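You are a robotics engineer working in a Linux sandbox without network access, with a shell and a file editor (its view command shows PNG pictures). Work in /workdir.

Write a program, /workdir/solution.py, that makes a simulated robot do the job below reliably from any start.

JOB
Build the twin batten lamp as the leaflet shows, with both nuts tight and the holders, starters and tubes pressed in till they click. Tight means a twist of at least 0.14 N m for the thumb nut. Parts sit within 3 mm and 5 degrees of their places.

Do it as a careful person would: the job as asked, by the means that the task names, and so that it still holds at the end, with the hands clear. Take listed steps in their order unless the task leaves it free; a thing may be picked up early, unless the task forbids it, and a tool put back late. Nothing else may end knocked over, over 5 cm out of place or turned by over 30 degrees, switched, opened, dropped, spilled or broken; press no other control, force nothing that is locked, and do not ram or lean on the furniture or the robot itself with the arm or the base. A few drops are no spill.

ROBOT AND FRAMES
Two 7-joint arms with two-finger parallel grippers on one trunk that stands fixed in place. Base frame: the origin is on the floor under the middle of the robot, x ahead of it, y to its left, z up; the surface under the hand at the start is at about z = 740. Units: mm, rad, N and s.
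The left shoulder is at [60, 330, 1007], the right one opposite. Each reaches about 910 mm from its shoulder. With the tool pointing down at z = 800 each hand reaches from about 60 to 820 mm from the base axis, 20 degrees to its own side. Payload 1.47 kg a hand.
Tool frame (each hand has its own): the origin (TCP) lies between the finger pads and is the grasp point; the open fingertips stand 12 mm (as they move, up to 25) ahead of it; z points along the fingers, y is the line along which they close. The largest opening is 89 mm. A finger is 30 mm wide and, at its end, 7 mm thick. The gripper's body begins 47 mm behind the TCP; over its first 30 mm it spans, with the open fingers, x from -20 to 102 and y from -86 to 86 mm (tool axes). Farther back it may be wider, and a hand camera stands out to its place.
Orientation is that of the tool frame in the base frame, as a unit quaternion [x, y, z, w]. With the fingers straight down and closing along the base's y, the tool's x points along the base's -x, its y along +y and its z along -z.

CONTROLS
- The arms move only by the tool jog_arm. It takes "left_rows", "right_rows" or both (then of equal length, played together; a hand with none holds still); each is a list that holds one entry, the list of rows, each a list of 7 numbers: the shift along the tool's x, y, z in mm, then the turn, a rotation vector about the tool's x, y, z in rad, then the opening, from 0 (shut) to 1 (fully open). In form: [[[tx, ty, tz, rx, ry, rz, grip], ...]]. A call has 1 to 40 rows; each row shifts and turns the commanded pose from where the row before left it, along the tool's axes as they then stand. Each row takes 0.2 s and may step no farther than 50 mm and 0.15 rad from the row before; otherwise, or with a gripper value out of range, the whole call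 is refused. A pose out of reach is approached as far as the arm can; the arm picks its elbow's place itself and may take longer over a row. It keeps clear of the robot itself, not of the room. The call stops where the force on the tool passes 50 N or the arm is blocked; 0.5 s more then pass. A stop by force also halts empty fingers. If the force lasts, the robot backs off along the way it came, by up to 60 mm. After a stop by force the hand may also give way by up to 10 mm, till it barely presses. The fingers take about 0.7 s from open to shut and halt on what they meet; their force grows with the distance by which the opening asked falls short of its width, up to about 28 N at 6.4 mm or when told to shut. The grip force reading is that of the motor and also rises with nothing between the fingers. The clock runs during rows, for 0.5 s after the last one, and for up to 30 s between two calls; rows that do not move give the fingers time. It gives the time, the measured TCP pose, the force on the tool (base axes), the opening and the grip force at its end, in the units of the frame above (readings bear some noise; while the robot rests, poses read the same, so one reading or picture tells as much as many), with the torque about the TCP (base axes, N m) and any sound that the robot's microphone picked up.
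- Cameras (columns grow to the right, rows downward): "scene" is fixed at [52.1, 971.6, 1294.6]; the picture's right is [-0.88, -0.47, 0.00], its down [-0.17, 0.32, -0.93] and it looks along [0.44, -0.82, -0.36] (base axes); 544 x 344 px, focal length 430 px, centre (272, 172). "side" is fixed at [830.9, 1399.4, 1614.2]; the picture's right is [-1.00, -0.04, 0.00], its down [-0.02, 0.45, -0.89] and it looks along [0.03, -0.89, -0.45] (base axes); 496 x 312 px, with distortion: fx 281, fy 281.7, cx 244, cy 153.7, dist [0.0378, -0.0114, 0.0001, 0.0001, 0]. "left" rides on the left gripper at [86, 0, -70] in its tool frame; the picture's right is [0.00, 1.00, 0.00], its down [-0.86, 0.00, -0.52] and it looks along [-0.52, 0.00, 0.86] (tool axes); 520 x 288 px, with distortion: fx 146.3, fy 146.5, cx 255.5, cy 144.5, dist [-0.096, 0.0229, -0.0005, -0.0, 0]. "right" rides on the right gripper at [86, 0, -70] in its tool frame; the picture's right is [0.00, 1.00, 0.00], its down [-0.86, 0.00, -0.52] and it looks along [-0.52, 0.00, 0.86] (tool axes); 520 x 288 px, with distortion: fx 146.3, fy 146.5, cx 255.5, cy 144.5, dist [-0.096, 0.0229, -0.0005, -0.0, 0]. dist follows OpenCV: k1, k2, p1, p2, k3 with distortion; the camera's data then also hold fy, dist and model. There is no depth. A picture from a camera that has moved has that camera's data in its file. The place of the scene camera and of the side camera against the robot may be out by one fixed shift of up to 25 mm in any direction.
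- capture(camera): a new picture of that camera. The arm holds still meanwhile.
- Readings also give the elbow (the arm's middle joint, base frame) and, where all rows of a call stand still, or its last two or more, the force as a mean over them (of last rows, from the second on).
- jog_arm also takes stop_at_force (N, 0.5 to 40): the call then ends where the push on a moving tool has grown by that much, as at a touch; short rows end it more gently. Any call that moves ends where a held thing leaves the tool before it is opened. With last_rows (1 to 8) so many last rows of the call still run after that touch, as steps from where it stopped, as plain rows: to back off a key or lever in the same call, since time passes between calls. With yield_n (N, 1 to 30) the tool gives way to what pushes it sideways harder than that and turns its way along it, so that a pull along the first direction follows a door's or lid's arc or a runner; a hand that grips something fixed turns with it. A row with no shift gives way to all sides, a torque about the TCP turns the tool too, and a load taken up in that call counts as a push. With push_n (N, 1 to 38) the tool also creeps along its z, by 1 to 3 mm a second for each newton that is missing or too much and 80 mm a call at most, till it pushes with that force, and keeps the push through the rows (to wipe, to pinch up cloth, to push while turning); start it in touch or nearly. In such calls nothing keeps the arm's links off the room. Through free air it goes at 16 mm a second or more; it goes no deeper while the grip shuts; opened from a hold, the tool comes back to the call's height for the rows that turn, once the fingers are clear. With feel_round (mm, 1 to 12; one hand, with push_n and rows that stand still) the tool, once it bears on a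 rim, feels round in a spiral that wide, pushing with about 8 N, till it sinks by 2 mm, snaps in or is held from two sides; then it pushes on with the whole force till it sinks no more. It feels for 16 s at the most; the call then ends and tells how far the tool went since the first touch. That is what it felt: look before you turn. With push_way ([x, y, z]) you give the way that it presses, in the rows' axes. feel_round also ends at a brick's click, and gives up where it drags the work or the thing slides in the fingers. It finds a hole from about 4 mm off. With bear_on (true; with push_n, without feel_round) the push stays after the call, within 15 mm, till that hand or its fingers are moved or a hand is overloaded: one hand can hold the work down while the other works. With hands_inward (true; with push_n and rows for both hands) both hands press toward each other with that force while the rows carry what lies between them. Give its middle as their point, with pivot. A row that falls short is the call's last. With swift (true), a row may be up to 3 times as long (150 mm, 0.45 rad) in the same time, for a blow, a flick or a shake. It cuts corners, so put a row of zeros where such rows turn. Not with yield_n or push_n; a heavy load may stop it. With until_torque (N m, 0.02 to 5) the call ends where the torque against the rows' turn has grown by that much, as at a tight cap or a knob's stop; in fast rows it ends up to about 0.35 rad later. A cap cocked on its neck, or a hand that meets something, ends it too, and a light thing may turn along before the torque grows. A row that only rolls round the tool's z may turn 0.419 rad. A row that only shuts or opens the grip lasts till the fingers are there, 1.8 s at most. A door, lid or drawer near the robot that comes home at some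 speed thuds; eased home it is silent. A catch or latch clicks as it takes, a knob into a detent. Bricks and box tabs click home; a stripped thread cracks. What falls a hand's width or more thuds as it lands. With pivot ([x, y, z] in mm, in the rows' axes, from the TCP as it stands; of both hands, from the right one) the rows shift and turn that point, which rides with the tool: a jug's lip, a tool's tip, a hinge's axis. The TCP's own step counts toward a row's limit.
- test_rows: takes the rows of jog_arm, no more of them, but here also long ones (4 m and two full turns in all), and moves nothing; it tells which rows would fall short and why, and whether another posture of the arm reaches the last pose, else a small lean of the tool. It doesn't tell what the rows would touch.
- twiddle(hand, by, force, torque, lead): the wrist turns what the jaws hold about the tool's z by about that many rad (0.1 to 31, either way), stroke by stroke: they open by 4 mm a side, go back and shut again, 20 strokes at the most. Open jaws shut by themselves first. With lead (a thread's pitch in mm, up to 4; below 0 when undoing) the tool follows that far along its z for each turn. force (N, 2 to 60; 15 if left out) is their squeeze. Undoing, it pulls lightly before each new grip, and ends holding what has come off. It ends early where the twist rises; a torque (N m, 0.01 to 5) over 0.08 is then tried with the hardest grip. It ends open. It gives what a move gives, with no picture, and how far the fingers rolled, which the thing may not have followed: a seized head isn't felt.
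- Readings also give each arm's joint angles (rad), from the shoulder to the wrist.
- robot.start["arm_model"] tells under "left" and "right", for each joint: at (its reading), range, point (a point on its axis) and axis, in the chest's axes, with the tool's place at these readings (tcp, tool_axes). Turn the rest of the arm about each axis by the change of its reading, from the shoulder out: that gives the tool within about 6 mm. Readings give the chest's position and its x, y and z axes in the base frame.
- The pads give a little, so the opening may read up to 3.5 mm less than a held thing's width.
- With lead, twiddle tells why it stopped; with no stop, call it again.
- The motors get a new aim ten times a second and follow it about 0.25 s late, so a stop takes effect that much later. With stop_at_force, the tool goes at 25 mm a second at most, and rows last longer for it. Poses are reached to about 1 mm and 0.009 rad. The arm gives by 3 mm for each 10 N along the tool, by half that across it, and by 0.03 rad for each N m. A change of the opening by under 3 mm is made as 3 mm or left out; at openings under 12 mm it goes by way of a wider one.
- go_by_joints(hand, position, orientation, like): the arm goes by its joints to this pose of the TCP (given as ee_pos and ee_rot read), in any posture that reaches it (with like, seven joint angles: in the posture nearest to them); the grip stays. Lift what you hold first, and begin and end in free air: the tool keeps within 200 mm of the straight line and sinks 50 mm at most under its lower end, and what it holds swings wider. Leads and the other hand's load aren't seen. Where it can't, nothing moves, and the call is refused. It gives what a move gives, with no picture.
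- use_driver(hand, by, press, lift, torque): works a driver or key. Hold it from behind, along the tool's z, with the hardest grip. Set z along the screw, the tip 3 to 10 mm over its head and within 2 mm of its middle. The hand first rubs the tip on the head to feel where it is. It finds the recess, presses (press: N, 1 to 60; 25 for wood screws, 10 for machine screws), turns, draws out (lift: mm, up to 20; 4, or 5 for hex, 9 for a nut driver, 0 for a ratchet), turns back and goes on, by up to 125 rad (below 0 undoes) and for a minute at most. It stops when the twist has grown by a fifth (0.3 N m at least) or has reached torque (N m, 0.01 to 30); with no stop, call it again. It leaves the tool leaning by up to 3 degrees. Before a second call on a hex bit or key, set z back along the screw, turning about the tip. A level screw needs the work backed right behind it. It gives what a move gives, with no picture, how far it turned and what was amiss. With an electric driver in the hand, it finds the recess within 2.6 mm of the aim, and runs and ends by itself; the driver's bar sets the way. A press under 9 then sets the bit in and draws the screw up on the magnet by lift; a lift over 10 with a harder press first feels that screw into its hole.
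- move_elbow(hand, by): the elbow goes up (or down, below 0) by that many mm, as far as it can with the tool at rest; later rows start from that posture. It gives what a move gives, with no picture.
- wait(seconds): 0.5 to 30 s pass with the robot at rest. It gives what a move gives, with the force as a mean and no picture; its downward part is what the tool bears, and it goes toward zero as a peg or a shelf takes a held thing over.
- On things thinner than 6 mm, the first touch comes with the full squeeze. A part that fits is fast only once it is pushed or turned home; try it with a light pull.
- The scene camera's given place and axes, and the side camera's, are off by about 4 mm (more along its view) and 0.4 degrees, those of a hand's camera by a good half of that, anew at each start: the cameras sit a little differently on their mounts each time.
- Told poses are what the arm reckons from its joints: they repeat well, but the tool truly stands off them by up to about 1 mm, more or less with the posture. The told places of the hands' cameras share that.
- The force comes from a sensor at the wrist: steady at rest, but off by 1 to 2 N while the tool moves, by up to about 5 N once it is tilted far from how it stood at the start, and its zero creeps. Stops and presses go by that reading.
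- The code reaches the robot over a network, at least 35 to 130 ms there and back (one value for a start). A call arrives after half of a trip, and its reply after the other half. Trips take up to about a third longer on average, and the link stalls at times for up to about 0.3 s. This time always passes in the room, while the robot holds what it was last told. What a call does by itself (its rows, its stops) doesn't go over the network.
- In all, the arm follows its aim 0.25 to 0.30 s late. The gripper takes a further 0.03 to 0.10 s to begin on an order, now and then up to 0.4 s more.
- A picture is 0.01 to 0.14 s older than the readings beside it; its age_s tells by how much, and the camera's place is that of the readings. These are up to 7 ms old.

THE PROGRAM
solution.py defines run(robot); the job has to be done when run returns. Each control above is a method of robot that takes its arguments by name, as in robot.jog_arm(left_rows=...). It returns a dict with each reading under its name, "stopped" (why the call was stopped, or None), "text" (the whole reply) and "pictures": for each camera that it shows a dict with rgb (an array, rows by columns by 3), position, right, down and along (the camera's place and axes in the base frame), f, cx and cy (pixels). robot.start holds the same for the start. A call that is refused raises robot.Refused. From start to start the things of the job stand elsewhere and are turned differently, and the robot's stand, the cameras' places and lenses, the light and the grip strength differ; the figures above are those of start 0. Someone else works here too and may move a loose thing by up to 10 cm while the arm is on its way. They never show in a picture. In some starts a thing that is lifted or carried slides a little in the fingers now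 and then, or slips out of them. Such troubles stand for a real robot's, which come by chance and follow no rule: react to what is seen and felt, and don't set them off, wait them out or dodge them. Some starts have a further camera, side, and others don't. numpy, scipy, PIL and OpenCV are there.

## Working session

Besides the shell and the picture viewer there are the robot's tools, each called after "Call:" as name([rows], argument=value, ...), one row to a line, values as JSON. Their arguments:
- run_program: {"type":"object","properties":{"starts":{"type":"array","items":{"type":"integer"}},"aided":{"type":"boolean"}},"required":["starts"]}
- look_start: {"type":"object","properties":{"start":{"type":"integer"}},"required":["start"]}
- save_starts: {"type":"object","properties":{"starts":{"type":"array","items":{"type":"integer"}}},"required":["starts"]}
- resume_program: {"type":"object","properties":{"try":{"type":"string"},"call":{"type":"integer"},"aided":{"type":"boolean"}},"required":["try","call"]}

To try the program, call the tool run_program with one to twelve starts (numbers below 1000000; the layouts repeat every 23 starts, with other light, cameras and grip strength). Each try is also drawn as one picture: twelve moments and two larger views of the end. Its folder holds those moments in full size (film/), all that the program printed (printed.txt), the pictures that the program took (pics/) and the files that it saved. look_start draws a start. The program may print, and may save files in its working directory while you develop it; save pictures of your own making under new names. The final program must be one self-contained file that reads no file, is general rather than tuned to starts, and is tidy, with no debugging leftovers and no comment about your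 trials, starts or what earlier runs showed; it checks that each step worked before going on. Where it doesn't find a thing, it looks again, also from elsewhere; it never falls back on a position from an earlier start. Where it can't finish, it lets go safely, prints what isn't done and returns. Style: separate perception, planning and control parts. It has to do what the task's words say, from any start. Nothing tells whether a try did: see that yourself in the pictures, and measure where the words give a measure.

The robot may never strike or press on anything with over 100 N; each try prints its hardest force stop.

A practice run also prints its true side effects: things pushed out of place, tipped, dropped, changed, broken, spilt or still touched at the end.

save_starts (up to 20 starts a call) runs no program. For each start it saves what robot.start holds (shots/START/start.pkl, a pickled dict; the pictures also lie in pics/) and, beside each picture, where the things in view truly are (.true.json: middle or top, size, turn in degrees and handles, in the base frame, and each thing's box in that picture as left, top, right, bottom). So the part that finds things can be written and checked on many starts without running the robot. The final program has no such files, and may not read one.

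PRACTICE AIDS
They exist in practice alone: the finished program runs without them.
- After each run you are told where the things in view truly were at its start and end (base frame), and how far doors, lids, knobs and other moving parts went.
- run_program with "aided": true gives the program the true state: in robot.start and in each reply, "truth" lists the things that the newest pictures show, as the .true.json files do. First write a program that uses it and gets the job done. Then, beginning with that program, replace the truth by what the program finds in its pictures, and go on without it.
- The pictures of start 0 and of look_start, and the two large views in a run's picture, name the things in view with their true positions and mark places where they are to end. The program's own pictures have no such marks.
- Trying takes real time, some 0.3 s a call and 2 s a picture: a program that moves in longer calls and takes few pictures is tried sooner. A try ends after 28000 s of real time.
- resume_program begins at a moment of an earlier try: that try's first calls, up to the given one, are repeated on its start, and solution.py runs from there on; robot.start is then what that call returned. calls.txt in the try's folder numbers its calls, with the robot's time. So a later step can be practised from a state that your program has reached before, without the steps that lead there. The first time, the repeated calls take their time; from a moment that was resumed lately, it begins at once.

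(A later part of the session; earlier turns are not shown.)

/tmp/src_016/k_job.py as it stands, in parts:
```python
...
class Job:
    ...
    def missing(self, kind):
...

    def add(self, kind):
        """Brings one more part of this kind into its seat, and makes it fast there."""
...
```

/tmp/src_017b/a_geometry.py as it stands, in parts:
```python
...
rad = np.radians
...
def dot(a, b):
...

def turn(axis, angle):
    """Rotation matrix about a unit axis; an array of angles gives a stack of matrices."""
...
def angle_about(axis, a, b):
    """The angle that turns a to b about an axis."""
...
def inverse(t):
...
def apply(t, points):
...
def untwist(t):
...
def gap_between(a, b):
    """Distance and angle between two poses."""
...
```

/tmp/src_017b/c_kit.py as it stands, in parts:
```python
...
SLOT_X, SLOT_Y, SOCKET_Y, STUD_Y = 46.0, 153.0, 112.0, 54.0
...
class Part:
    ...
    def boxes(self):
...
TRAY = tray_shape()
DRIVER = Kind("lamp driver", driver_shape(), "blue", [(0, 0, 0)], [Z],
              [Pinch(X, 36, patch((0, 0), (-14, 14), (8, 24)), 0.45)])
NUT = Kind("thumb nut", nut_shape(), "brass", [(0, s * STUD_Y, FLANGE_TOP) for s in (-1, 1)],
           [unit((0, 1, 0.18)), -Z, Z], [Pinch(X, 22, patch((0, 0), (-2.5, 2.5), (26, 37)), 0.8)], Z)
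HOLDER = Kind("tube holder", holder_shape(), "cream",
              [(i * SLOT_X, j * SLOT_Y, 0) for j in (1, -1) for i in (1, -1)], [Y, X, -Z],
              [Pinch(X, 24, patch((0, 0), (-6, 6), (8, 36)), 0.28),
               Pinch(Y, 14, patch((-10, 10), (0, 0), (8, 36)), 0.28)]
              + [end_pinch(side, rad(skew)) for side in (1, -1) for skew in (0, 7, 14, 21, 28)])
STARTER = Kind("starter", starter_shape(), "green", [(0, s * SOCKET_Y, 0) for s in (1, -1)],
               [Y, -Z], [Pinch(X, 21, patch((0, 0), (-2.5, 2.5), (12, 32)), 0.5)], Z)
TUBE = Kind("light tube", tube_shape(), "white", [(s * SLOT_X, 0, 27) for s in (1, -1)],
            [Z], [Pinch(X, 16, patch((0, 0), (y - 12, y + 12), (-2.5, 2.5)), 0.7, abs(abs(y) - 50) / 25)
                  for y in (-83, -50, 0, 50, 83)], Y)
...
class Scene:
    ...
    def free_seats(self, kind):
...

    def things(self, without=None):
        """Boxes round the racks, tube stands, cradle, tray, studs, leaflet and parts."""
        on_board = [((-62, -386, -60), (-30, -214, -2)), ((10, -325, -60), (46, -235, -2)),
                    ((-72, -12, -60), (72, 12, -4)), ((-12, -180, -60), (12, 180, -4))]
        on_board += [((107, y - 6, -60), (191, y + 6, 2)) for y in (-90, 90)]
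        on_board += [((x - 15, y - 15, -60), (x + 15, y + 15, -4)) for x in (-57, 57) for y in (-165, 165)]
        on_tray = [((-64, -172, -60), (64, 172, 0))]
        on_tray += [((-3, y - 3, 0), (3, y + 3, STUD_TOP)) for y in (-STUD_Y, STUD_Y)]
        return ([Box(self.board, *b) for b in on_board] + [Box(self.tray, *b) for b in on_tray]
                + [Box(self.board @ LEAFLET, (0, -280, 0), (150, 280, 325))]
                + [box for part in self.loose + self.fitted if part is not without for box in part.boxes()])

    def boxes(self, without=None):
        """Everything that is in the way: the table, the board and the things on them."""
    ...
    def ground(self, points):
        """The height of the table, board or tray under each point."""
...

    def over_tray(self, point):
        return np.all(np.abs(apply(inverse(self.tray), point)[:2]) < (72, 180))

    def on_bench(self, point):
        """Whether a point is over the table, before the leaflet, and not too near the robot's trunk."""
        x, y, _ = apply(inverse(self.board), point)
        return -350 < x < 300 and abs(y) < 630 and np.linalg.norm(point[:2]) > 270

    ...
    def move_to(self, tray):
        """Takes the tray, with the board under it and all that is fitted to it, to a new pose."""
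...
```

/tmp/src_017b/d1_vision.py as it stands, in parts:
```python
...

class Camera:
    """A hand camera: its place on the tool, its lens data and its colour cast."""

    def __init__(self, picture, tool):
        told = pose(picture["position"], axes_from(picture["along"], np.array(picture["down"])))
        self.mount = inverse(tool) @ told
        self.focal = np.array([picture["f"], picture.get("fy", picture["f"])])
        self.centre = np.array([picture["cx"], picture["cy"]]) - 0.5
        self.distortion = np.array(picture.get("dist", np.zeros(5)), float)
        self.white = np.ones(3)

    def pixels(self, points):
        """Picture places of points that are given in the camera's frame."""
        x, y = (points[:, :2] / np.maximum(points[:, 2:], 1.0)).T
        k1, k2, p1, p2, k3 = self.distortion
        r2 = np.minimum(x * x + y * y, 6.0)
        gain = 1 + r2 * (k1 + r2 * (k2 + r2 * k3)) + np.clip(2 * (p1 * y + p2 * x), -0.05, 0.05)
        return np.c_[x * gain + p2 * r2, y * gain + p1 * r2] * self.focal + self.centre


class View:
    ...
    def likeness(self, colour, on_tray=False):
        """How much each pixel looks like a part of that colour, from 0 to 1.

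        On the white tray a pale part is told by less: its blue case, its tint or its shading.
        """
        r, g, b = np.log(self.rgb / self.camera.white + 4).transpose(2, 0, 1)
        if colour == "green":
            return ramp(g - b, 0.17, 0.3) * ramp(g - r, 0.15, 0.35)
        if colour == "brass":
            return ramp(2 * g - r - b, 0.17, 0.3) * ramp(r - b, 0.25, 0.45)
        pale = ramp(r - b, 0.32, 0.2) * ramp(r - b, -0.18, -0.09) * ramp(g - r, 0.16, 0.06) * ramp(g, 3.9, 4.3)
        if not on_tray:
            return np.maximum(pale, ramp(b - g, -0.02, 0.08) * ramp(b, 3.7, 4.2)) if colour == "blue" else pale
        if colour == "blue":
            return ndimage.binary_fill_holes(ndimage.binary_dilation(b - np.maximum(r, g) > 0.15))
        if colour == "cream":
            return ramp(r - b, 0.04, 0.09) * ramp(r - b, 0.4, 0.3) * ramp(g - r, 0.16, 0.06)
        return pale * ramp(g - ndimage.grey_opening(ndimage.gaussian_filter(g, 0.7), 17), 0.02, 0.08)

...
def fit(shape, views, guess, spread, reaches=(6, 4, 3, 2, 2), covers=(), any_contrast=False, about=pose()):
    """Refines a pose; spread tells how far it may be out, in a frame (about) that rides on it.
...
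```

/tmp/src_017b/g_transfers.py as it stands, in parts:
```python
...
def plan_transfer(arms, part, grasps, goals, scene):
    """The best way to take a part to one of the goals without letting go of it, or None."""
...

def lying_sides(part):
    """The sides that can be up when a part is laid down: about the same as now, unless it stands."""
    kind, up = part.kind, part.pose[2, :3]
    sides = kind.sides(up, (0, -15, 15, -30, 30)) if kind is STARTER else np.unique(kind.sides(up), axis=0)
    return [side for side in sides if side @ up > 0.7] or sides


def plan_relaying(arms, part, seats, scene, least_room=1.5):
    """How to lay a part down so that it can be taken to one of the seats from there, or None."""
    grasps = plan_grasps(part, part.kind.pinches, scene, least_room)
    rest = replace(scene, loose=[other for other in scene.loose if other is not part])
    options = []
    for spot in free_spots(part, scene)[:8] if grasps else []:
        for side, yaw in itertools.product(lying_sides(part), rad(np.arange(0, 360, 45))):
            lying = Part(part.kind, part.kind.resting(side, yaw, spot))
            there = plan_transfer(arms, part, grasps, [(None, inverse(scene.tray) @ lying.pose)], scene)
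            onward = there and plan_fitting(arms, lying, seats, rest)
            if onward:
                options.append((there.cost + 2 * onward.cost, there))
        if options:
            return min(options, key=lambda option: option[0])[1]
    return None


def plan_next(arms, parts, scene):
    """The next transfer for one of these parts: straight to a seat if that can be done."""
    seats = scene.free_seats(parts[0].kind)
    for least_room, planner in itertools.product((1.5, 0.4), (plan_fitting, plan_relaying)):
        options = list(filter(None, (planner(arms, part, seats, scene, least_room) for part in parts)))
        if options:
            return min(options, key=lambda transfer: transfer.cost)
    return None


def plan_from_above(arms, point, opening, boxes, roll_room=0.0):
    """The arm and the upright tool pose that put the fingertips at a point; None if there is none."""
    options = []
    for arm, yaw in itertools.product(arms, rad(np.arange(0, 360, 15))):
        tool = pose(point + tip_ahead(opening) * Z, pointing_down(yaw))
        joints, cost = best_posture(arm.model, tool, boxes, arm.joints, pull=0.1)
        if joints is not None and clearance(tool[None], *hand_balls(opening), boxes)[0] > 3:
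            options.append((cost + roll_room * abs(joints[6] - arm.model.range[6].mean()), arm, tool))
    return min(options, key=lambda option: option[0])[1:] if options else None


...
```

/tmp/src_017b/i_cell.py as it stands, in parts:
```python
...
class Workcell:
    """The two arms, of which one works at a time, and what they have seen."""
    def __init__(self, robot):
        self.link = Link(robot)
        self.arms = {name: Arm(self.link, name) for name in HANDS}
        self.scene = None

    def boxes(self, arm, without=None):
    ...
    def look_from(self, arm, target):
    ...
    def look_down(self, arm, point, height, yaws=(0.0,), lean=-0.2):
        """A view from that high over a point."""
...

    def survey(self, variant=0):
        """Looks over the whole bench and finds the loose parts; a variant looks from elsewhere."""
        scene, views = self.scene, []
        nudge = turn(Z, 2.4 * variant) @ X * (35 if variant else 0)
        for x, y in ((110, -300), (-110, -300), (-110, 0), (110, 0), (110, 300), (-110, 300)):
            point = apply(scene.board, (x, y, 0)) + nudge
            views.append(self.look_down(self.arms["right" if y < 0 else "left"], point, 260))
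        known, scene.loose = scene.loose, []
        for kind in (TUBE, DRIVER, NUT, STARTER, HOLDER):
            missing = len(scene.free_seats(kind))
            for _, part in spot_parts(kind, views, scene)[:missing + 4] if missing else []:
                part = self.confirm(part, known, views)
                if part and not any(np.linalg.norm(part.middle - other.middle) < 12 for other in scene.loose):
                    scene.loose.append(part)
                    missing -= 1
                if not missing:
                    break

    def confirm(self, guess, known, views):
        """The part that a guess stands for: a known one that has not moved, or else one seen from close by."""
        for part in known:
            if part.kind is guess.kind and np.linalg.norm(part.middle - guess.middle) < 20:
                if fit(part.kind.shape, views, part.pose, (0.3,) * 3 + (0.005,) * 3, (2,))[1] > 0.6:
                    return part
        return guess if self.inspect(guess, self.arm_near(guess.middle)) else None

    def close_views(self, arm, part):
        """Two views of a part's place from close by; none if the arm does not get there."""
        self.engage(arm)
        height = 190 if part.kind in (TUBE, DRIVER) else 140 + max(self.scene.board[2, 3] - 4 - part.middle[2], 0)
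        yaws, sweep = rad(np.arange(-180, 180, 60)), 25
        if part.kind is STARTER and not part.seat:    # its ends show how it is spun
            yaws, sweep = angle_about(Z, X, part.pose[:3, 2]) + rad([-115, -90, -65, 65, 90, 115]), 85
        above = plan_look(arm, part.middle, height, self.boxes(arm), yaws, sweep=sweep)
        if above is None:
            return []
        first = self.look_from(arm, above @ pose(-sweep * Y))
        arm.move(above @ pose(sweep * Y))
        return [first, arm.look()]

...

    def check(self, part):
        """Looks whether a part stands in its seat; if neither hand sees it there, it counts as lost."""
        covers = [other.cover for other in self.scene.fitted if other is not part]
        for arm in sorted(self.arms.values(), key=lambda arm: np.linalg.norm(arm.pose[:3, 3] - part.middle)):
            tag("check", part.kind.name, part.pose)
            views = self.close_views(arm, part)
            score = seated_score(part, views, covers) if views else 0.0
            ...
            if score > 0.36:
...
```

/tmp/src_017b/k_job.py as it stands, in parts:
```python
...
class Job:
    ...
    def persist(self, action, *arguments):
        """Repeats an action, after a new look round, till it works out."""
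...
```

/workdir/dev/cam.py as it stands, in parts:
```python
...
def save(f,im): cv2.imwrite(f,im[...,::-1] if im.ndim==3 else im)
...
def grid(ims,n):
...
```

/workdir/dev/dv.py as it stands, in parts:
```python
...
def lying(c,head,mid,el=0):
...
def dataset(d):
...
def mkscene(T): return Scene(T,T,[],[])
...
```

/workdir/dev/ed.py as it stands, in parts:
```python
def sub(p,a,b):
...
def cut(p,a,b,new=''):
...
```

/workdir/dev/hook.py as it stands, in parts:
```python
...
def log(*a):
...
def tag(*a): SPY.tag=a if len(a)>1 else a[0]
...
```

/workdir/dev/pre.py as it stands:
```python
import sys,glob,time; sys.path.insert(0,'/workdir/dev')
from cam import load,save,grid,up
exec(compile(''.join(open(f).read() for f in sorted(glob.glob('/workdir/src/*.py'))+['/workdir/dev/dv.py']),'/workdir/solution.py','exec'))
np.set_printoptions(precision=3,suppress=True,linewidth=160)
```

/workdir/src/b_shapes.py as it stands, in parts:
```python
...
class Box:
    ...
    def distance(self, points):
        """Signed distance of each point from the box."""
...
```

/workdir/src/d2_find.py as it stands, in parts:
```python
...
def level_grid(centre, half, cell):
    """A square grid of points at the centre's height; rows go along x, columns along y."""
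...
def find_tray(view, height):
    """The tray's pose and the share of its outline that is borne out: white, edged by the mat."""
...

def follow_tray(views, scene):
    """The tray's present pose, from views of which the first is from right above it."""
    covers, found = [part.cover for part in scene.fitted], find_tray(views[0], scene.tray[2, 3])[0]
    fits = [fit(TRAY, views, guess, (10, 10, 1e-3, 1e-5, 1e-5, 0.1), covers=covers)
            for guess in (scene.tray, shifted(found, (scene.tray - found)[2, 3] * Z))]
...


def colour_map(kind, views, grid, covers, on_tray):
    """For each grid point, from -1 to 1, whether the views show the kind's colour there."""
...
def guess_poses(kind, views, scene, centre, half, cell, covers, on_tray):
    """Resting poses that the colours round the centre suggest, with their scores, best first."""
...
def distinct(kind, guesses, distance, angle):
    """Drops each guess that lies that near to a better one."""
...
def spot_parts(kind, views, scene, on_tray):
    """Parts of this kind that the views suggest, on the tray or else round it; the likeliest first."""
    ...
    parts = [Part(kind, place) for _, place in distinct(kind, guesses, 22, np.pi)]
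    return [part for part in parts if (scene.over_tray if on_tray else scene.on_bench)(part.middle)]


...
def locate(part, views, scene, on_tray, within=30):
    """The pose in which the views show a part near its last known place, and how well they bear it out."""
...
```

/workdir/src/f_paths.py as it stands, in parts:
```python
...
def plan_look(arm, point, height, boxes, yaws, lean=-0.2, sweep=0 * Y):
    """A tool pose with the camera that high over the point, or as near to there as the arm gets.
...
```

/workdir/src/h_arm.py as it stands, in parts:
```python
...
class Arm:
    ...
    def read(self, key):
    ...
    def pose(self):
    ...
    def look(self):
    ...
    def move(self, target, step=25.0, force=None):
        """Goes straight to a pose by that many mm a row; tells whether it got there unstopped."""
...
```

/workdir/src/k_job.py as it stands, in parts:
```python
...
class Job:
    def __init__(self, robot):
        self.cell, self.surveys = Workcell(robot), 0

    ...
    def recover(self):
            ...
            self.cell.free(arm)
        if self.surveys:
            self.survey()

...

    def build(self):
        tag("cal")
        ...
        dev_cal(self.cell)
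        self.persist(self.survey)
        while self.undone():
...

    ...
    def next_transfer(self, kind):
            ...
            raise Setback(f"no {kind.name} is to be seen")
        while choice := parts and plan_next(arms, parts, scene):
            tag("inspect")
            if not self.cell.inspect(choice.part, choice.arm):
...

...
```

View /tmp/a.png

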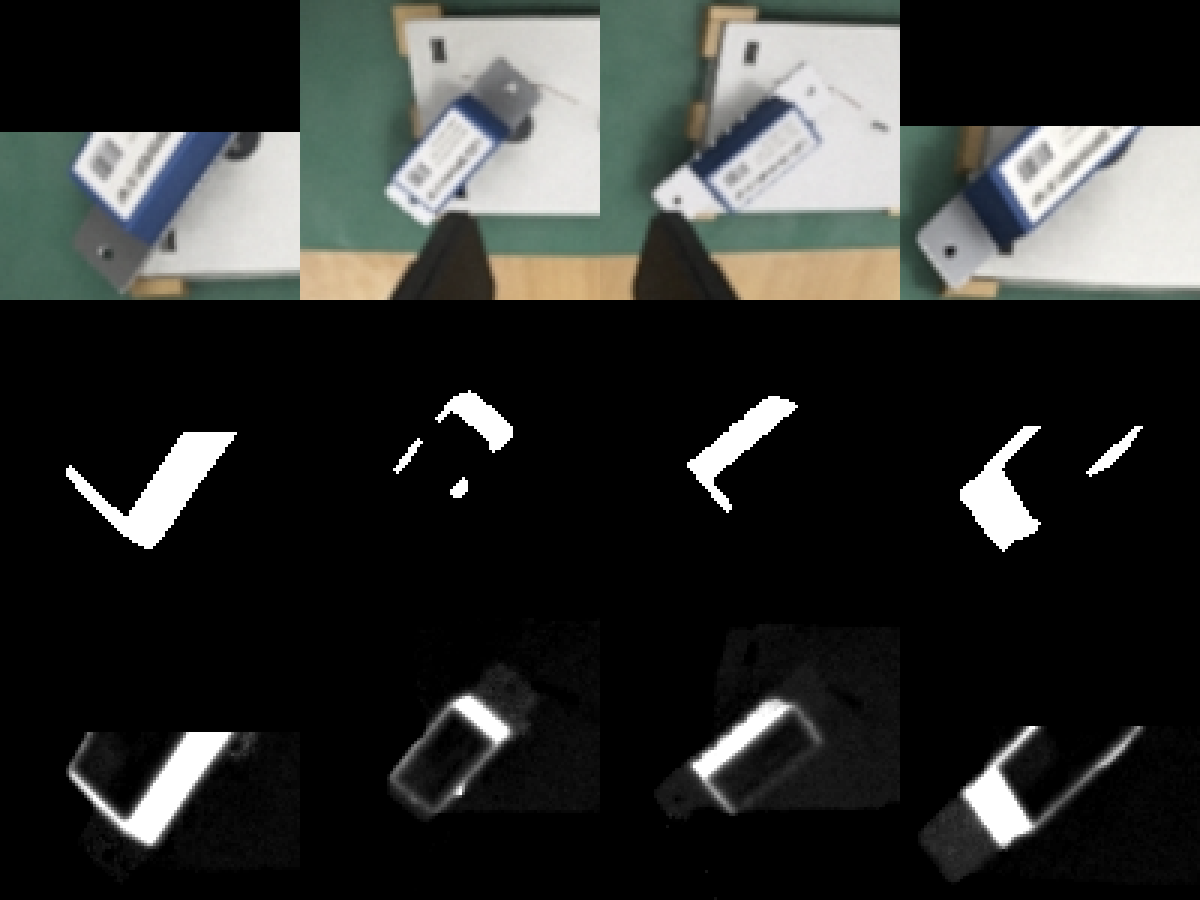

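```bash
cd /workdir; for d in runs/017_*; do echo $d; grep -h "DROP\|LANDED" $d/log.txt | cut -d' ' -f3- | tr -s ' ' | tr '\n' ' ' | sed 's/DROP/\n/g' | cut -c1-110; echo; done | grep -v '^$' | head -70
```

```text
runs/017_start13
 lamp driver [ 3. 57. 60.] 
 light tube [30. 6. 63.] 
runs/017_start15
 lamp driver [ 21. 190. 56.] LANDED [ 20. 195. 9.] -83.0 9 found 2 
 lamp driver [ 6. 19. 58.] 
 light tube [74. -3. 68.] 
runs/017_start16
 lamp driver [-14. 147. 56.] LANDED [-15. 148. 14.] 135.0 0 found 999 
 tube holder [-65. 113. 60.] LANDED [-157. 60. -15.] 132.0 90 found 2 
 tube holder [ -62. -105. 74.] LANDED [-126. -112. -4.] 86.0 180 found 87 
 tube holder [ -57. -141. 59.] LANDED [-101. -106. -0.] -157.0 90 found 101 
 starter [ 26. -95. 70.] LANDED [ 0. -155. 11.] 107.0 90 found 180 
 light tube [25. -1. 62.] LANDED [95. -4. -5.] -92.0 68 found 1 
runs/017_start17
 thumb nut [ 43. 127. 77.] LANDED [ 42. 128. 19.] 56.0 0 found 170 
 thumb nut [ 40. 135. 71.] LANDED [ 42. 128. 19.] 56.0 0 found 116 
 thumb nut [ 44. 125. 79.] LANDED [ 3. 146. 9.] -132.0 81 found 98 
 tube holder [-69. 45. 51.] LANDED [-83. -17. -3.] 25.0 90 found 1 
 tube holder [-41. 106. 72.] LANDED [-83. -17. -3.] 25.0 90 found 1 
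 tube holder [-67. 121. 53.] LANDED [-91. 94. -7.] -19.0 90 found 1 
runs/017_start18
 thumb nut [ 43. 145. 69.] LANDED [ 13. 148. 9.] 72.0 81 found 208 
 thumb nut [-16. 84. 56.] LANDED [ 9. 102. 9.] -102.0 81 found 999 
 tube holder [ -65. -119. 66.] LANDED [-100. -99. -7.] -157.0 90 found 1 
runs/017_start19
 tube holder [ -46. -119. 70.] LANDED [-92. -83. -7.] -48.0 90 found 2 
 tube holder [-100. 85. 45.] LANDED [-124. 59. -21.] 81.0 90 found 2 
 tube holder [-74. 94. 44.] LANDED [-81. 59. -7.] 151.0 90 found 1 
 tube holder [ -49. -196. 44.] LANDED [ -14. -201. -2.] -66.0 90 found 0 
 tube holder [-70. -85. 65.] LANDED [-81. -64. -0.] 180.0 71 found 2 
 starter [ 57. -194. 49.] LANDED [ 38. -222. -4.] 92.0 90 found 1 
 starter [-111. -86. 35.] LANDED [-146. -104. -18.] -128.0 90 found 1 
runs/017_start20
 starter [-190. -0. 27.] LANDED [-192. 12. -18.] -179.0 90 found 1 
 starter [ 12. -100. 67.] LANDED [ -15. -100. 10.] 72.0 90 found 140 
 starter [ 11. -99. 81.] LANDED [ -6. -81. 10.] -109.0 90 found 134 
 light tube [-46. 1. 72.] LANDED [-46. -1. 27.] -90.0 23 found 223 
 light tube [-45. 0. 73.] LANDED [-46. -1. 27.] -90.0 23 found 999 
runs/017_start21
 light tube [10. -2. 72.] LANDED [38. 0. 17.] -87.0 112 found 137 
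 light tube [-46. 0. 72.] LANDED [-46. 1. 27.] -90.0 16 found 999 
 starter [ 2. -121. 77.] 
runs/017_start22
 light tube [21. -8. 71.] LANDED [ 28. -10. 8.] -91.0 35 found 148 
 light tube [-39. 0. 72.] LANDED [-31. 2. 17.] 84.0 4 found 999 
runs/017_start7
 light tube [-46. 0. 72.] LANDED [-45. 1. 26.] -90.0 23 found 222 
 light tube [45. -0. 73.] LANDED [47. 0. 26.] -90.0 22 found 999 
```

```bash
cd /workdir; cat > /tmp/e.py <<'E'
exec(open('/workdir/dev/ed.py').read())
sub('src/d1_vision.py','''            return ndimage.binary_fill_holes(ndimage.binary_dilation(b - np.maximum(r, g) > 0.15))
''','''            return patches(b - np.maximum(r, g), 0.25, 0.07)
''')
sub('src/d1_vision.py','''class Camera:''','''def patches(image, strong, weak):
    """A mask of the convex hulls of all regions that are weak throughout and strong somewhere."""
    regions = ndimage.binary_propagation(image > strong, np.ones((3, 3)), image > weak)
    mask = np.zeros(image.shape, np.uint8)
    for contour in cv2.findContours(np.uint8(regions), cv2.RETR_EXTERNAL, cv2.CHAIN_APPROX_SIMPLE)[0]:
        cv2.fillConvexPoly(mask, cv2.convexHull(contour), 1)
    return mask


class Camera:''')
cut('src/c_kit.py','    def over_tray(','    def on_bench','''    def over_tray(self, point, margin=12):
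        return bool(np.all(np.abs(apply(inverse(self.tray), point)[:2]) < np.add((64, 172), margin)))

''')
sub('src/c_kit.py','''    def things(self''','''    def missing(self, kind):
        return len(self.free_seats(kind)) - sum(part.kind is kind for part in self.loose)

    def things(self''')
cut('src/i_cell.py','    def survey(','    def confirm(','''    def overview(self, spots, height):
        """Views from over these spots of the board; those of each survey are from a little elsewhere."""
        nudge = turn(Z, 2.4 * self.surveys) @ X * (35 if self.surveys > 1 else 0)
        points = apply(self.scene.board, [(x, y, 0) for x, y in spots]) + nudge
        return [self.look_down(self.arms["right" if y < 0 else "left"], point, height)
                for (_, y), point in zip(spots, points)]

    def survey(self):
        """Looks over the whole bench and finds the loose parts; those that lack are sought on the tray."""
        scene, kinds = self.scene, (TUBE, DRIVER, NUT, STARTER, HOLDER)
        self.surveys += 1
        tag("survey")
        views = self.overview(((110, -300), (-110, -300), (-110, 0), (110, 0), (110, 300), (-110, 300)), 260)
        tray, score = follow_tray(views[3], views, scene)
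        log("follow", round(score, 2), untwist(inverse(scene.tray) @ tray)[[0, 1, 5]] * [1, 1, 172])
        if score > 0.6 and np.dot(gap_between(scene.tray, tray), (1, SLOT_Y)) > 2.5:
            scene.move_to(tray)
        known, scene.loose = scene.loose, []
        for kind in filter(scene.missing, kinds):
            self.gather(spot_parts(kind, views, scene, False), known, views)
        views = any(map(scene.missing, kinds)) and self.overview(((30, -115), (30, 0), (30, 115)), 200)
        for kind in filter(scene.missing, kinds):
            self.gather(spot_parts(kind, views, scene, True), known, views)

    def gather(self, guesses, known, views):
        """Adds the parts that the likeliest guesses stand for, till none of their kind is missing."""
        scene, misses = self.scene, 0
        for guess in guesses:
            if not scene.missing(guess.kind) or misses > 4:
                break
            part = self.confirm(guess, known, views)
            if part and not any(np.linalg.norm(part.middle - other.middle) < 12 for other in scene.loose):
                scene.loose.append(part)
            else:
                misses += 1

''')
cut('src/i_cell.py','        yaws, sweep = rad(np.arange(-180','    def check(','''        yaws, sweep = rad(np.arange(-180, 180, 60)), 25 * Y
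        if part.kind is STARTER and not part.seat:    # its ends show how it is spun
            yaws, sweep = angle_about(Z, X, part.pose[:3, 2]) + rad([-115, -90, -65, 65, 90, 115]), 85 * Y
        if part.kind is TUBE:    # with both ends in the picture, from either side
            yaws, sweep = angle_about(Z, X, part.pose[:3, 1]) + rad([-100, -90, -80, 80, 90, 100]), 25 * X
        above = plan_look(arm, part.middle, height, self.boxes(arm), yaws, sweep=sweep)
        if above is None:
            return []
        first = self.look_from(arm, above @ pose(-sweep))
        arm.move(above @ pose(sweep))
        return [first, arm.look()]

    def inspect(self, part, arm):
        """Measures a loose part's pose; tells whether it is there."""
        views = self.close_views(arm, part)
        for on_tray in sorted({self.scene.over_tray(part.middle, margin) for margin in (-15, 20)}) if views else []:
            place, score = locate(part, views, self.scene, on_tray)
            log(f"{part.kind.name} near {np.round(part.middle)} seen with score {score:.2f}", on_tray)
            if score > 0.55:
                part.pose = place
                return True
        return False

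''')
sub('src/i_cell.py','        self.scene = None\n','        self.scene, self.surveys = None, 0\n')
cut('src/d2_find.py','def follow_tray(','    fits = [fit(TRAY, views','''def follow_tray(above, views, scene):
    """The tray's present pose and how well the views bear it out; one of them is from above it."""
    covers, found = [part.cover for part in scene.fitted], find_tray(above, scene.tray[2, 3])[0]
''')
sub('src/d2_find.py','''    return [part for part in parts if (scene.over_tray if''','''    if kind is TUBE:    # one that falls between the holders comes to rest in them
        parts = [Part(kind, scene.tray @ pose(seat)) for seat in scene.free_seats(kind) if on_tray] + parts
    return [part for part in parts if (scene.over_tray if''')
sub('src/k_job.py','        self.cell, self.surveys = Workcell(robot), 0','        self.cell = Workcell(robot)')
cut('src/k_job.py','        if self.surveys:','    def build','''        if self.cell.surveys:
            self.cell.survey()

''')
sub('src/k_job.py','self.persist(self.survey)','self.persist(self.cell.survey)')
sub('src/k_job.py','''        while choice := parts and plan_next(arms, parts, scene):
''','''        while choice := parts and plan_next(arms, parts, scene):
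''')
cut('src/g_transfers.py','def plan_next(','def plan_from_above','''def plan_next(arms, parts, scene):
    """The next transfer: for a part that lies on the tray, if any; straight to a seat, if that can be done."""
    seats = scene.free_seats(parts[0].kind)
    for over_tray, least_room, planner in itertools.product((True, False), (1.5, 0.4), (plan_fitting, plan_relaying)):
        options = [planner(arms, part, seats, scene, least_room) for part in parts
                   if scene.over_tray(part.middle) == over_tray]
        if any(options):
            return min(filter(None, options), key=lambda transfer: transfer.cost)
    return None


''')
sub('src/g_transfers.py','''            there = plan_transfer(arms, part, grasps, [(None, inverse(scene.tray) @ lying.pose)], scene)
''','''            goals = [(None, inverse(scene.tray) @ lying.pose)] if lies_free(lying, rest) else []
            there = plan_transfer(arms, part, grasps, goals, scene)
''')
sub('src/g_transfers.py','''def lying_sides(''','''def lies_free(part, scene):
    """Whether a part is on one level all along, and clear of other things."""
    points = apply(part.pose, part.kind.shape.skin)
    return np.ptp(scene.ground(points)) == 0 and min(box.distance(points).min() for box in scene.things()) > 15


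def lying_sides(''')
E
python3 /tmp/e.py; sh dev/x.sh; python3 dev/lint.py; export OMP_NUM_THREADS=1; timeout 560 python3 dev/t_drop.py driver,nut,starter,light,holder | cut -c1-150
```

```text
unused [] []
15 143 river [ 20. 195.   9.] rank 0 / 9 0.72 (array([-0.3, -0.3,  0.4]), 10, 9) 1s
16 155 river [-15. 148.  14.] rank 0 / 2 0.79 (array([-0.4, -0.7,  0.4]), 1, 0) 1s
16 235 older [-157.   60.  -15.] rank 2 / 25 0.82 (array([-0.3,  0. , -1.2]), 90, 90) 2s
16 335 older [-126. -112.   -4.] rank None / 29 0.68 (array([ 0.5,  0.7, -0.4]), 180, 180) 1s
16 438 older [-101. -106.   -0.] rank 2 / 32 0.47 (array([-0.9, -0.2, -1.3]), 91, 90) 2s
16 539 arter [   0. -155.   11.] rank 0 / 1 0.53 (array([-6. , -1.8, -0.3]), 90, 90) 1s
16 644  tube [95. -4. -5.] rank 1 / 11 0.84 (array([-0.8, -0.3, -1.1]), 12, 68) 1s
17 171 b nut [ 42. 128.  19.] rank 0 / 2 0.00 False 1s
17 235 b nut [ 42. 128.  19.] rank 0 / 2 0.89 (array([ 0.1, -0.7,  0.1]), 0, 0) 1s
17 303 b nut [  3. 146.   9.] rank 0 / 1 0.80 (array([0.9, 0. , 0.7]), 80, 81) 1s
17 369 older [-83. -17.  -3.] rank 3 / 21 0.92 (array([ 0.3, -0.4, -0.2]), 91, 90) 1s
17 442 older [-83. -17.  -3.] rank 3 / 34 0.90 (array([ 0.3, -0.5, -0.7]), 91, 90) 1s
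17 493 older [-91.  94.  -7.] rank 0 / 34 0.91 (array([ 0.4,  0.2, -0.1]), 90, 90) 1s
18 176 b nut [ 13. 148.   9.] rank 0 / 2 0.84 (array([-0.2, -0.9,  0.1]), 80, 81) 1s
18 242 b nut [  9. 102.   9.] rank 0 / 4 0.77 (array([-1.2, -0.3, -0. ]), 80, 81) 1s
18 327 older [-100.  -99.   -7.] rank 2 / 29 0.87 (array([ 1.4, -0.5, -0.3]), 89, 90) 1s
19 306 older [-92. -83.  -7.] rank 2 / 30 0.88 (array([-0.7, -0.1, -2.1]), 92, 90) 1s
19 350 older [-124.   59.  -21.] rank 1 / 31 0.93 (array([-0.2,  0.3, -0.7]), 89, 90) 1s
19 392 older [-81.  59.  -7.] rank 3 / 34 0.82 (array([-1.1, -0.1,  0. ]), 90, 90) 2s
19 449 older [ -14. -201.   -2.] rank 2 / 29 0.78 (array([-0.1, -0. , -0. ]), 90, 90) 1s
19 515 older [-81. -64.  -0.] rank 3 / 32 0.84 (array([ 0.1,  0.8, -1.4]), 71, 71) 1s
19 566 arter [  38. -222.   -4.] rank 0 / 2 0.63 (array([0.1, 0.2, 0.8]), 90, 90) 2s
19 617 arter [-146. -104.  -18.] rank 0 / 2 0.73 (array([0.2, 0.1, 0.6]), 90, 90) 2s
20 422 arter [-192.   12.  -18.] rank 0 / 2 0.67 (array([-0.8,  0.8,  0.1]), 90, 90) 2s
20 474 arter [ -15. -100.   10.] rank 0 / 1 0.75 (array([-0.5,  0.3,  0.2]), 90, 90) 2s
20 538 arter [ -6. -81.  10.] rank 0 / 1 0.61 (array([-0.2,  0.2,  0.3]), 90, 90) 2s
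20 609  tube [-46.  -1.  27.] rank 1 / 13 0.48 (array([-1.5, -3.2,  7.5]), 8, 23) 1s
20 671  tube [-46.  -1.  27.] rank 1 / 15 0.61 (array([-0. , -0.1, -2.9]), 1, 23) 1s
21 454  tube [38.  0. 17.] rank 0 / 15 0.71 (array([-0.2, -3.2, -6.7]), 22, 112) 1s
21 536  tube [-46.   1.  27.] rank 1 / 18 0.51 (array([-2.4, 16.7, 15.5]), 21, 16) 1s
22 605  tube [ 28. -10.   8.] rank 0 / 13 0.75 (array([-0.1, -0.1, -0.1]), 1, 35) 2s
22 660  tube [-31.   2.  17.] rank 1 / 22 0.68 (array([-0.1, -1.2,  0.2]), 3, 4) 2s
t7 743  tube [-45.   1.  26.] rank 1 / 6 0.47 (array([-1.3, -6.8,  6.7]), 10, 23) 1s
t7 807  tube [47.  0. 26.] rank 0 / 7 0.72 (array([-0.3, -1.5, -1.8]), 11, 22) 1s
```

```bash
cd /workdir; cat > dev/t_sur.py <<'E'
exec(open('/workdir/dev/pre.py').read())
for d in sys.argv[1:]:
    V,tray=dataset(d); S=[v for v in V if v.tag=='survey'][:6]; sc=mkscene(tray["left"]); t0=time.time(); out=d[-11:]
    T,s=follow_tray(S[3],S,sc); out+=' %.2f %s'%(s,(untwist(inverse(sc.tray)@T)[[0,1,5]]*[1,1,172]).round(1))
    for k in (TUBE,DRIVER,NUT,STARTER,HOLDER):
        tr=np.array([t['centre'] for v in S for t in v.truth if t['name']==k.name])
        R=spot_parts(k,S,sc,False)[:len(k.seats)+1]; out+=' |'+k.name.split()[-1][0]
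        for p in R:
            e=np.linalg.norm(tr-p.middle,axis=1).min(); out+=' %s'%('%d'%e if e<20 else 'X')
        sc.loose+=[p for p in R[:len(k.seats)]]
    print(out,'%.0fs'%(time.time()-t0))
E
export OMP_NUM_THREADS=1; (timeout 560 python3 dev/t_sur.py runs/016_* > /tmp/o1 2>&1 & timeout 560 python3 dev/t_sur.py runs/017_* > /tmp/o2 2>&1; wait); cat /tmp/o1 /tmp/o2 | cut -c1-170
```

```text
/016_start1 0.85 [ 0.  -0.2  0.2] |t 8 8 X |d 7 X |n 1 10 15 |s 2 8 |h 0 6 0 4 X 3s
016_start10 0.79 [ 0.4 -0.3 -0.1] |t 8 9 X |d 4 X |n 2 2 14 |s 8 10 |h 0 6 6 2 X 3s
016_start11 0.82 [-0.2 -0.3  0.8] |t 9 9 X |d 1 X |n 2 2 15 |s 1 6 |h 3 2 X 3 X 3s
016_start12 0.78 [-0.1  0.2  0.4] |t 9 9 X |d 4 X |n 2 1 X |s 1 2 |h 1 2 10 7 X 3s
016_start14 0.74 [-0.4  0.2  0. ] |t 8 8 X |d 11 X |n 1 2 X |s 7 8 |h 1 2 8 1 X 3s
/016_start2 0.89 [-0.2 -0.2 -0.1] |t 9 8 X |d 10 X |n 1 0 14 |s 5 7 |h 5 2 7 X 7 3s
/016_start3 0.80 [-0.4  0.3 -0.3] |t 8 8 X |d 4 X |n 0 2 14 |s 1 6 |h 0 3 5 X X 3s
/016_start4 0.71 [-0.6 -0.2 -0.2] |t 8 7 X |d 8 X |n 3 2 X |s 2 5 |h 1 0 1 3 X 3s
/016_start5 0.82 [ 0.  -0.1  0.1] |t 8 10 X |d 5 X |n 2 0 |s 6 6 |h 0 1 2 0 X 3s
/016_start6 0.85 [-0.5 -0.  -0. ] |t 8 8 X |d 2 X |n 2 0 X |s 2 4 |h 8 6 0 7 X 3s
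/016_start8 0.90 [-0.4 -0.2 -0.1] |t 10 8 X |d 0 X |n 1 1 15 |s 0 5 |h 9 2 1 X 16 3s
/016_start9 0.89 [ 0.  -0.2  0.1] |t 8 8 X |d 1 X |n 2 0 13 |s 1 1 |h 2 3 3 X 4 3s
017_start13 0.81 [ 0.5 -0.2  0.2] |t 8 8 X |d 2 X |n 2 4 |s 9 1 |h 1 4 0 X X 3s
017_start15 0.71 [ 0.5 -0.6  0.4] |t 8 10 X |d 3 X |n 0 1 X |s 6 7 |h 8 2 0 7 17 3s
017_start16 0.79 [ 0.1 -0.6  0.1] |t 9 9 X |d 1 X |n 1 0 X |s 1 10 |h 1 1 1 6 X 3s
017_start17 0.79 [-0.3  0.3  0.3] |t 9 10 X |d 12 X |n 0 0 X |s 7 3 |h 1 1 1 1 X 3s
017_start18 0.73 [0.4 0.4 0.1] |t 8 8 X |d 3 X |n 2 1 13 |s 8 9 |h 1 6 5 3 X 3s
017_start19 0.79 [-0.1  0.4 -0.2] |t 7 7 X |d 8 X |n 2 1 15 |s 7 9 |h 1 0 5 2 X 3s
017_start20 0.90 [-0.5 -0.1  0.1] |t 9 9 X |d 5 X |n 2 3 |s 2 5 |h 1 0 2 1 X 3s
017_start21 0.85 [-0.   0.1  0.1] |t 8 8 X |d 1 X |n 1 3 13 |s 8 1 |h 1 1 4 1 X 3s
017_start22 0.77 [ 0.1  0.  -0.5] |t 8 8 X |d 7 X |n 1 13 2 |s 1 2 |h 1 3 1 3 X 3s
/017_start7 0.70 [-0.4 -0.  -0.6] |t 8 8 X |d 1 X |n 2 2 X |s 8 1 |h 0 2 0 X X 3s
```

```bash
cd /workdir; python3 dev/sm.py 017 star | cut -c1-260; grep -n -B6 -A1 "SETBACK" runs/017_start19/log.txt | head -24 | cut -c1-200
```

```text
# 017_start13
# 017_start15
# 017_start16
444 star r  p0.50 !454:DROP starter [ 26. -95.  70.] !456:setba dropped !532:LANDE [   0. -155.   11.] 107.0 90 found 180
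# 017_start17
# 017_start18
# 017_start19
519 star r  p0.55 !528:DROP starter [  57. -194.   49.] !530:setba dropped !560:LANDE [  38. -222.   -4.] 92.0 90 found 1
570 star r relay p0.47 !579:DROP starter [-111.  -86.   35.] !581:setba dropped !611:LANDE [-146. -104.  -18.] -128.0 90 found 1 !617:END real 1676
# 017_start20
374 star r relay p0.59 !384:DROP starter [-190.   -0.   27.] !386:setba dropped !418:LANDE [-192.   12.  -18.] -179.0 90 found 1
426 star r  p0.63 !441:DROP starter [  12. -100.   67.] !443:setba dropped !467:LANDE [ -15. -100.   10.] 72.0 90 found 140
478 star r relay p0.69 laid-0.8
495 star r  p0.76 !509:DROP starter [ 11. -99.  81.] !511:setba dropped !532:LANDE [ -6. -81.  10.] -109.0 90 found 134
# 017_start21
542 star r relay p0.32 laid0.7
561 star l  p0.50 !573:DROP starter [   2. -121.   77.] !575:setba dropped !2071:CRASH Traceback (most recent call last): !2071:END real 2106
# 017_start22
433 star r relay p0.48 laid0.3
450 star r  p0.71 g0.63(0.0,1,-12) ref7.6 (-0.0 0.3|1.7) F28/5 P+0.3 c0.65
488 star r relay p0.51 laid0.2
506 star r  p0.69 g0.78(0.1,0,4) ref7.6 (0.0 0.5|2.0) F25/7 P+0.1 c0.63
# 017_start7
421 hold r  p0.68 g0.68(1.1,1,0) ref10.8 (0.8 0.2|7.5) F12/3 P+0.3 c0.51 !456:SETBA the starter is not where it was !488:SETBA the starter is not where it was
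520 star r relay p0.48 laid-0.6
539 star l  p0.64 g0.84(0.5,0,-1) ref8.0 (0.1 -0.4|1.4) F15/3 P+0.4 c0.62
576 star r relay p0.36 laid0.5
594 star r  p0.67 g0.49(0.9,1,-41) !605:room -0.4536461924950572 laid-1.4 !614:SETBA the starter sits badly in the fingers
647 star l  p0.55 g0.84(0.4,0,-0) ref7.9 (0.5 0.2|1.3) F17/4 P+0.3 c0.62
36-157 t373 thumb nut near [707. 370. 763.] seen with score 0.72
37-157 t373 == thumb nut left (0, -54.0, 3.0) 22 40 [707.65 370.11 763.41]
38-160 t378 pre 0.76 [ 1.1   0.82 -0.01]
39-166 t386 gauge 0.76 [ 1.82  1.98 -0.1   5.24 -1.88  0.82] ([663.0, -110.0, 848.0], -157.0, 5)
40-166 t386 room -1.598192758548521
41-172 t397 laid 0.1
42:174 t400 SETBACK the thumb nut sits badly in the fingers
43-193 t423 light tube near [822.  12. 762.] seen with score 0.78
```

```bash
cd /workdir; cat > /tmp/t.py <<'E'
exec(open('/workdir/dev/pre.py').read())
ims=[]
for d in sys.argv[1:]:
    V,tray=dataset(d); S=[v for v in V if v.tag=='survey'][:6]; sc=mkscene(tray["left"]); out=d[-11:]
    for k in (TUBE,DRIVER,NUT,STARTER):
        sc.loose+=spot_parts(k,S,sc,False)[:len(k.seats)]
    k=HOLDER; tr=np.array([t['centre'] for v in S for t in v.truth if t['name']==k.name])
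    G=distinct(k,guess_poses(k,S,sc,sc.board[:3,3],630,3,sc.covers(),False),22,np.pi)
    G=[(s,apply(T,k.middle)) for s,T in G if sc.on_bench(apply(T,k.middle))]
    for s,m in G[:10]:
        e=np.linalg.norm(tr-m,axis=1).min(); out+=' %d:%s'%(100*s,'ok' if e<20 else str(apply(inverse(sc.tray),m)[:2].astype(int)).replace(' ',','))
    print(out)
    g=level_grid(sc.board[:3,3],630,3); g[...,2]=ndimage.uniform_filter(sc.ground(g),10)
    m=colour_map(k,S,g+12*Z,sc.covers(),False)[90:310]; ims.append(np.repeat(np.uint8(np.clip(m*127+128,0,255))[...,None],3,2))
save('/tmp/a.png',cv2.resize(grid(ims,2),None,fx=1.8,fy=1.8))
E
OMP_NUM_THREADS=1 python3 /tmp/t.py runs/016_start3 runs/017_start13 runs/017_start7 runs/016_start11 runs/016_start8 runs/016_start9 | tr -s ','
```

```text
/016_start3 81:ok 69:ok 61:ok 51:[-100,378] 49:[,-79,-335] 48:[177,134] 47:ok 46:[,-76,-365] 42:[-86,42] 41:ok
017_start13 77:ok 63:ok 58:ok 52:[,-50,-381] 47:[,-11,-321] 45:[-92,-75] 44:[,-2,-288] 42:[129,-59] 42:[,177,-134] 42:[129,-5]
/017_start7 63:ok 62:ok 55:ok 52:[-147,-104] 48:[,-3,-281] 46:[,-93,-380] 45:[,-99,-236] 44:[,176,-138] 43:[,-15,-254] 43:[,-90,-209]
016_start11 56:ok 56:ok 52:[,34,-320] 48:ok 48:[,-85,-285] 46:[-130,284] 46:[,177,-137] 45:[,-82,-384] 43:ok 42:[,4,-398]
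/016_start8 71:ok 66:ok 63:ok 52:[-77,381] 52:ok 52:ok 45:[177,134] 42:[,53,-171] 41:[123,134] 40:[,122,-126]
/016_start9 68:ok 64:ok 54:ok 52:[,-77,-408] 51:ok 47:[-125,-258] 45:[,177,-134] 43:[,-89,-114] 41:[,54,-170] 41:[129,-14]
```

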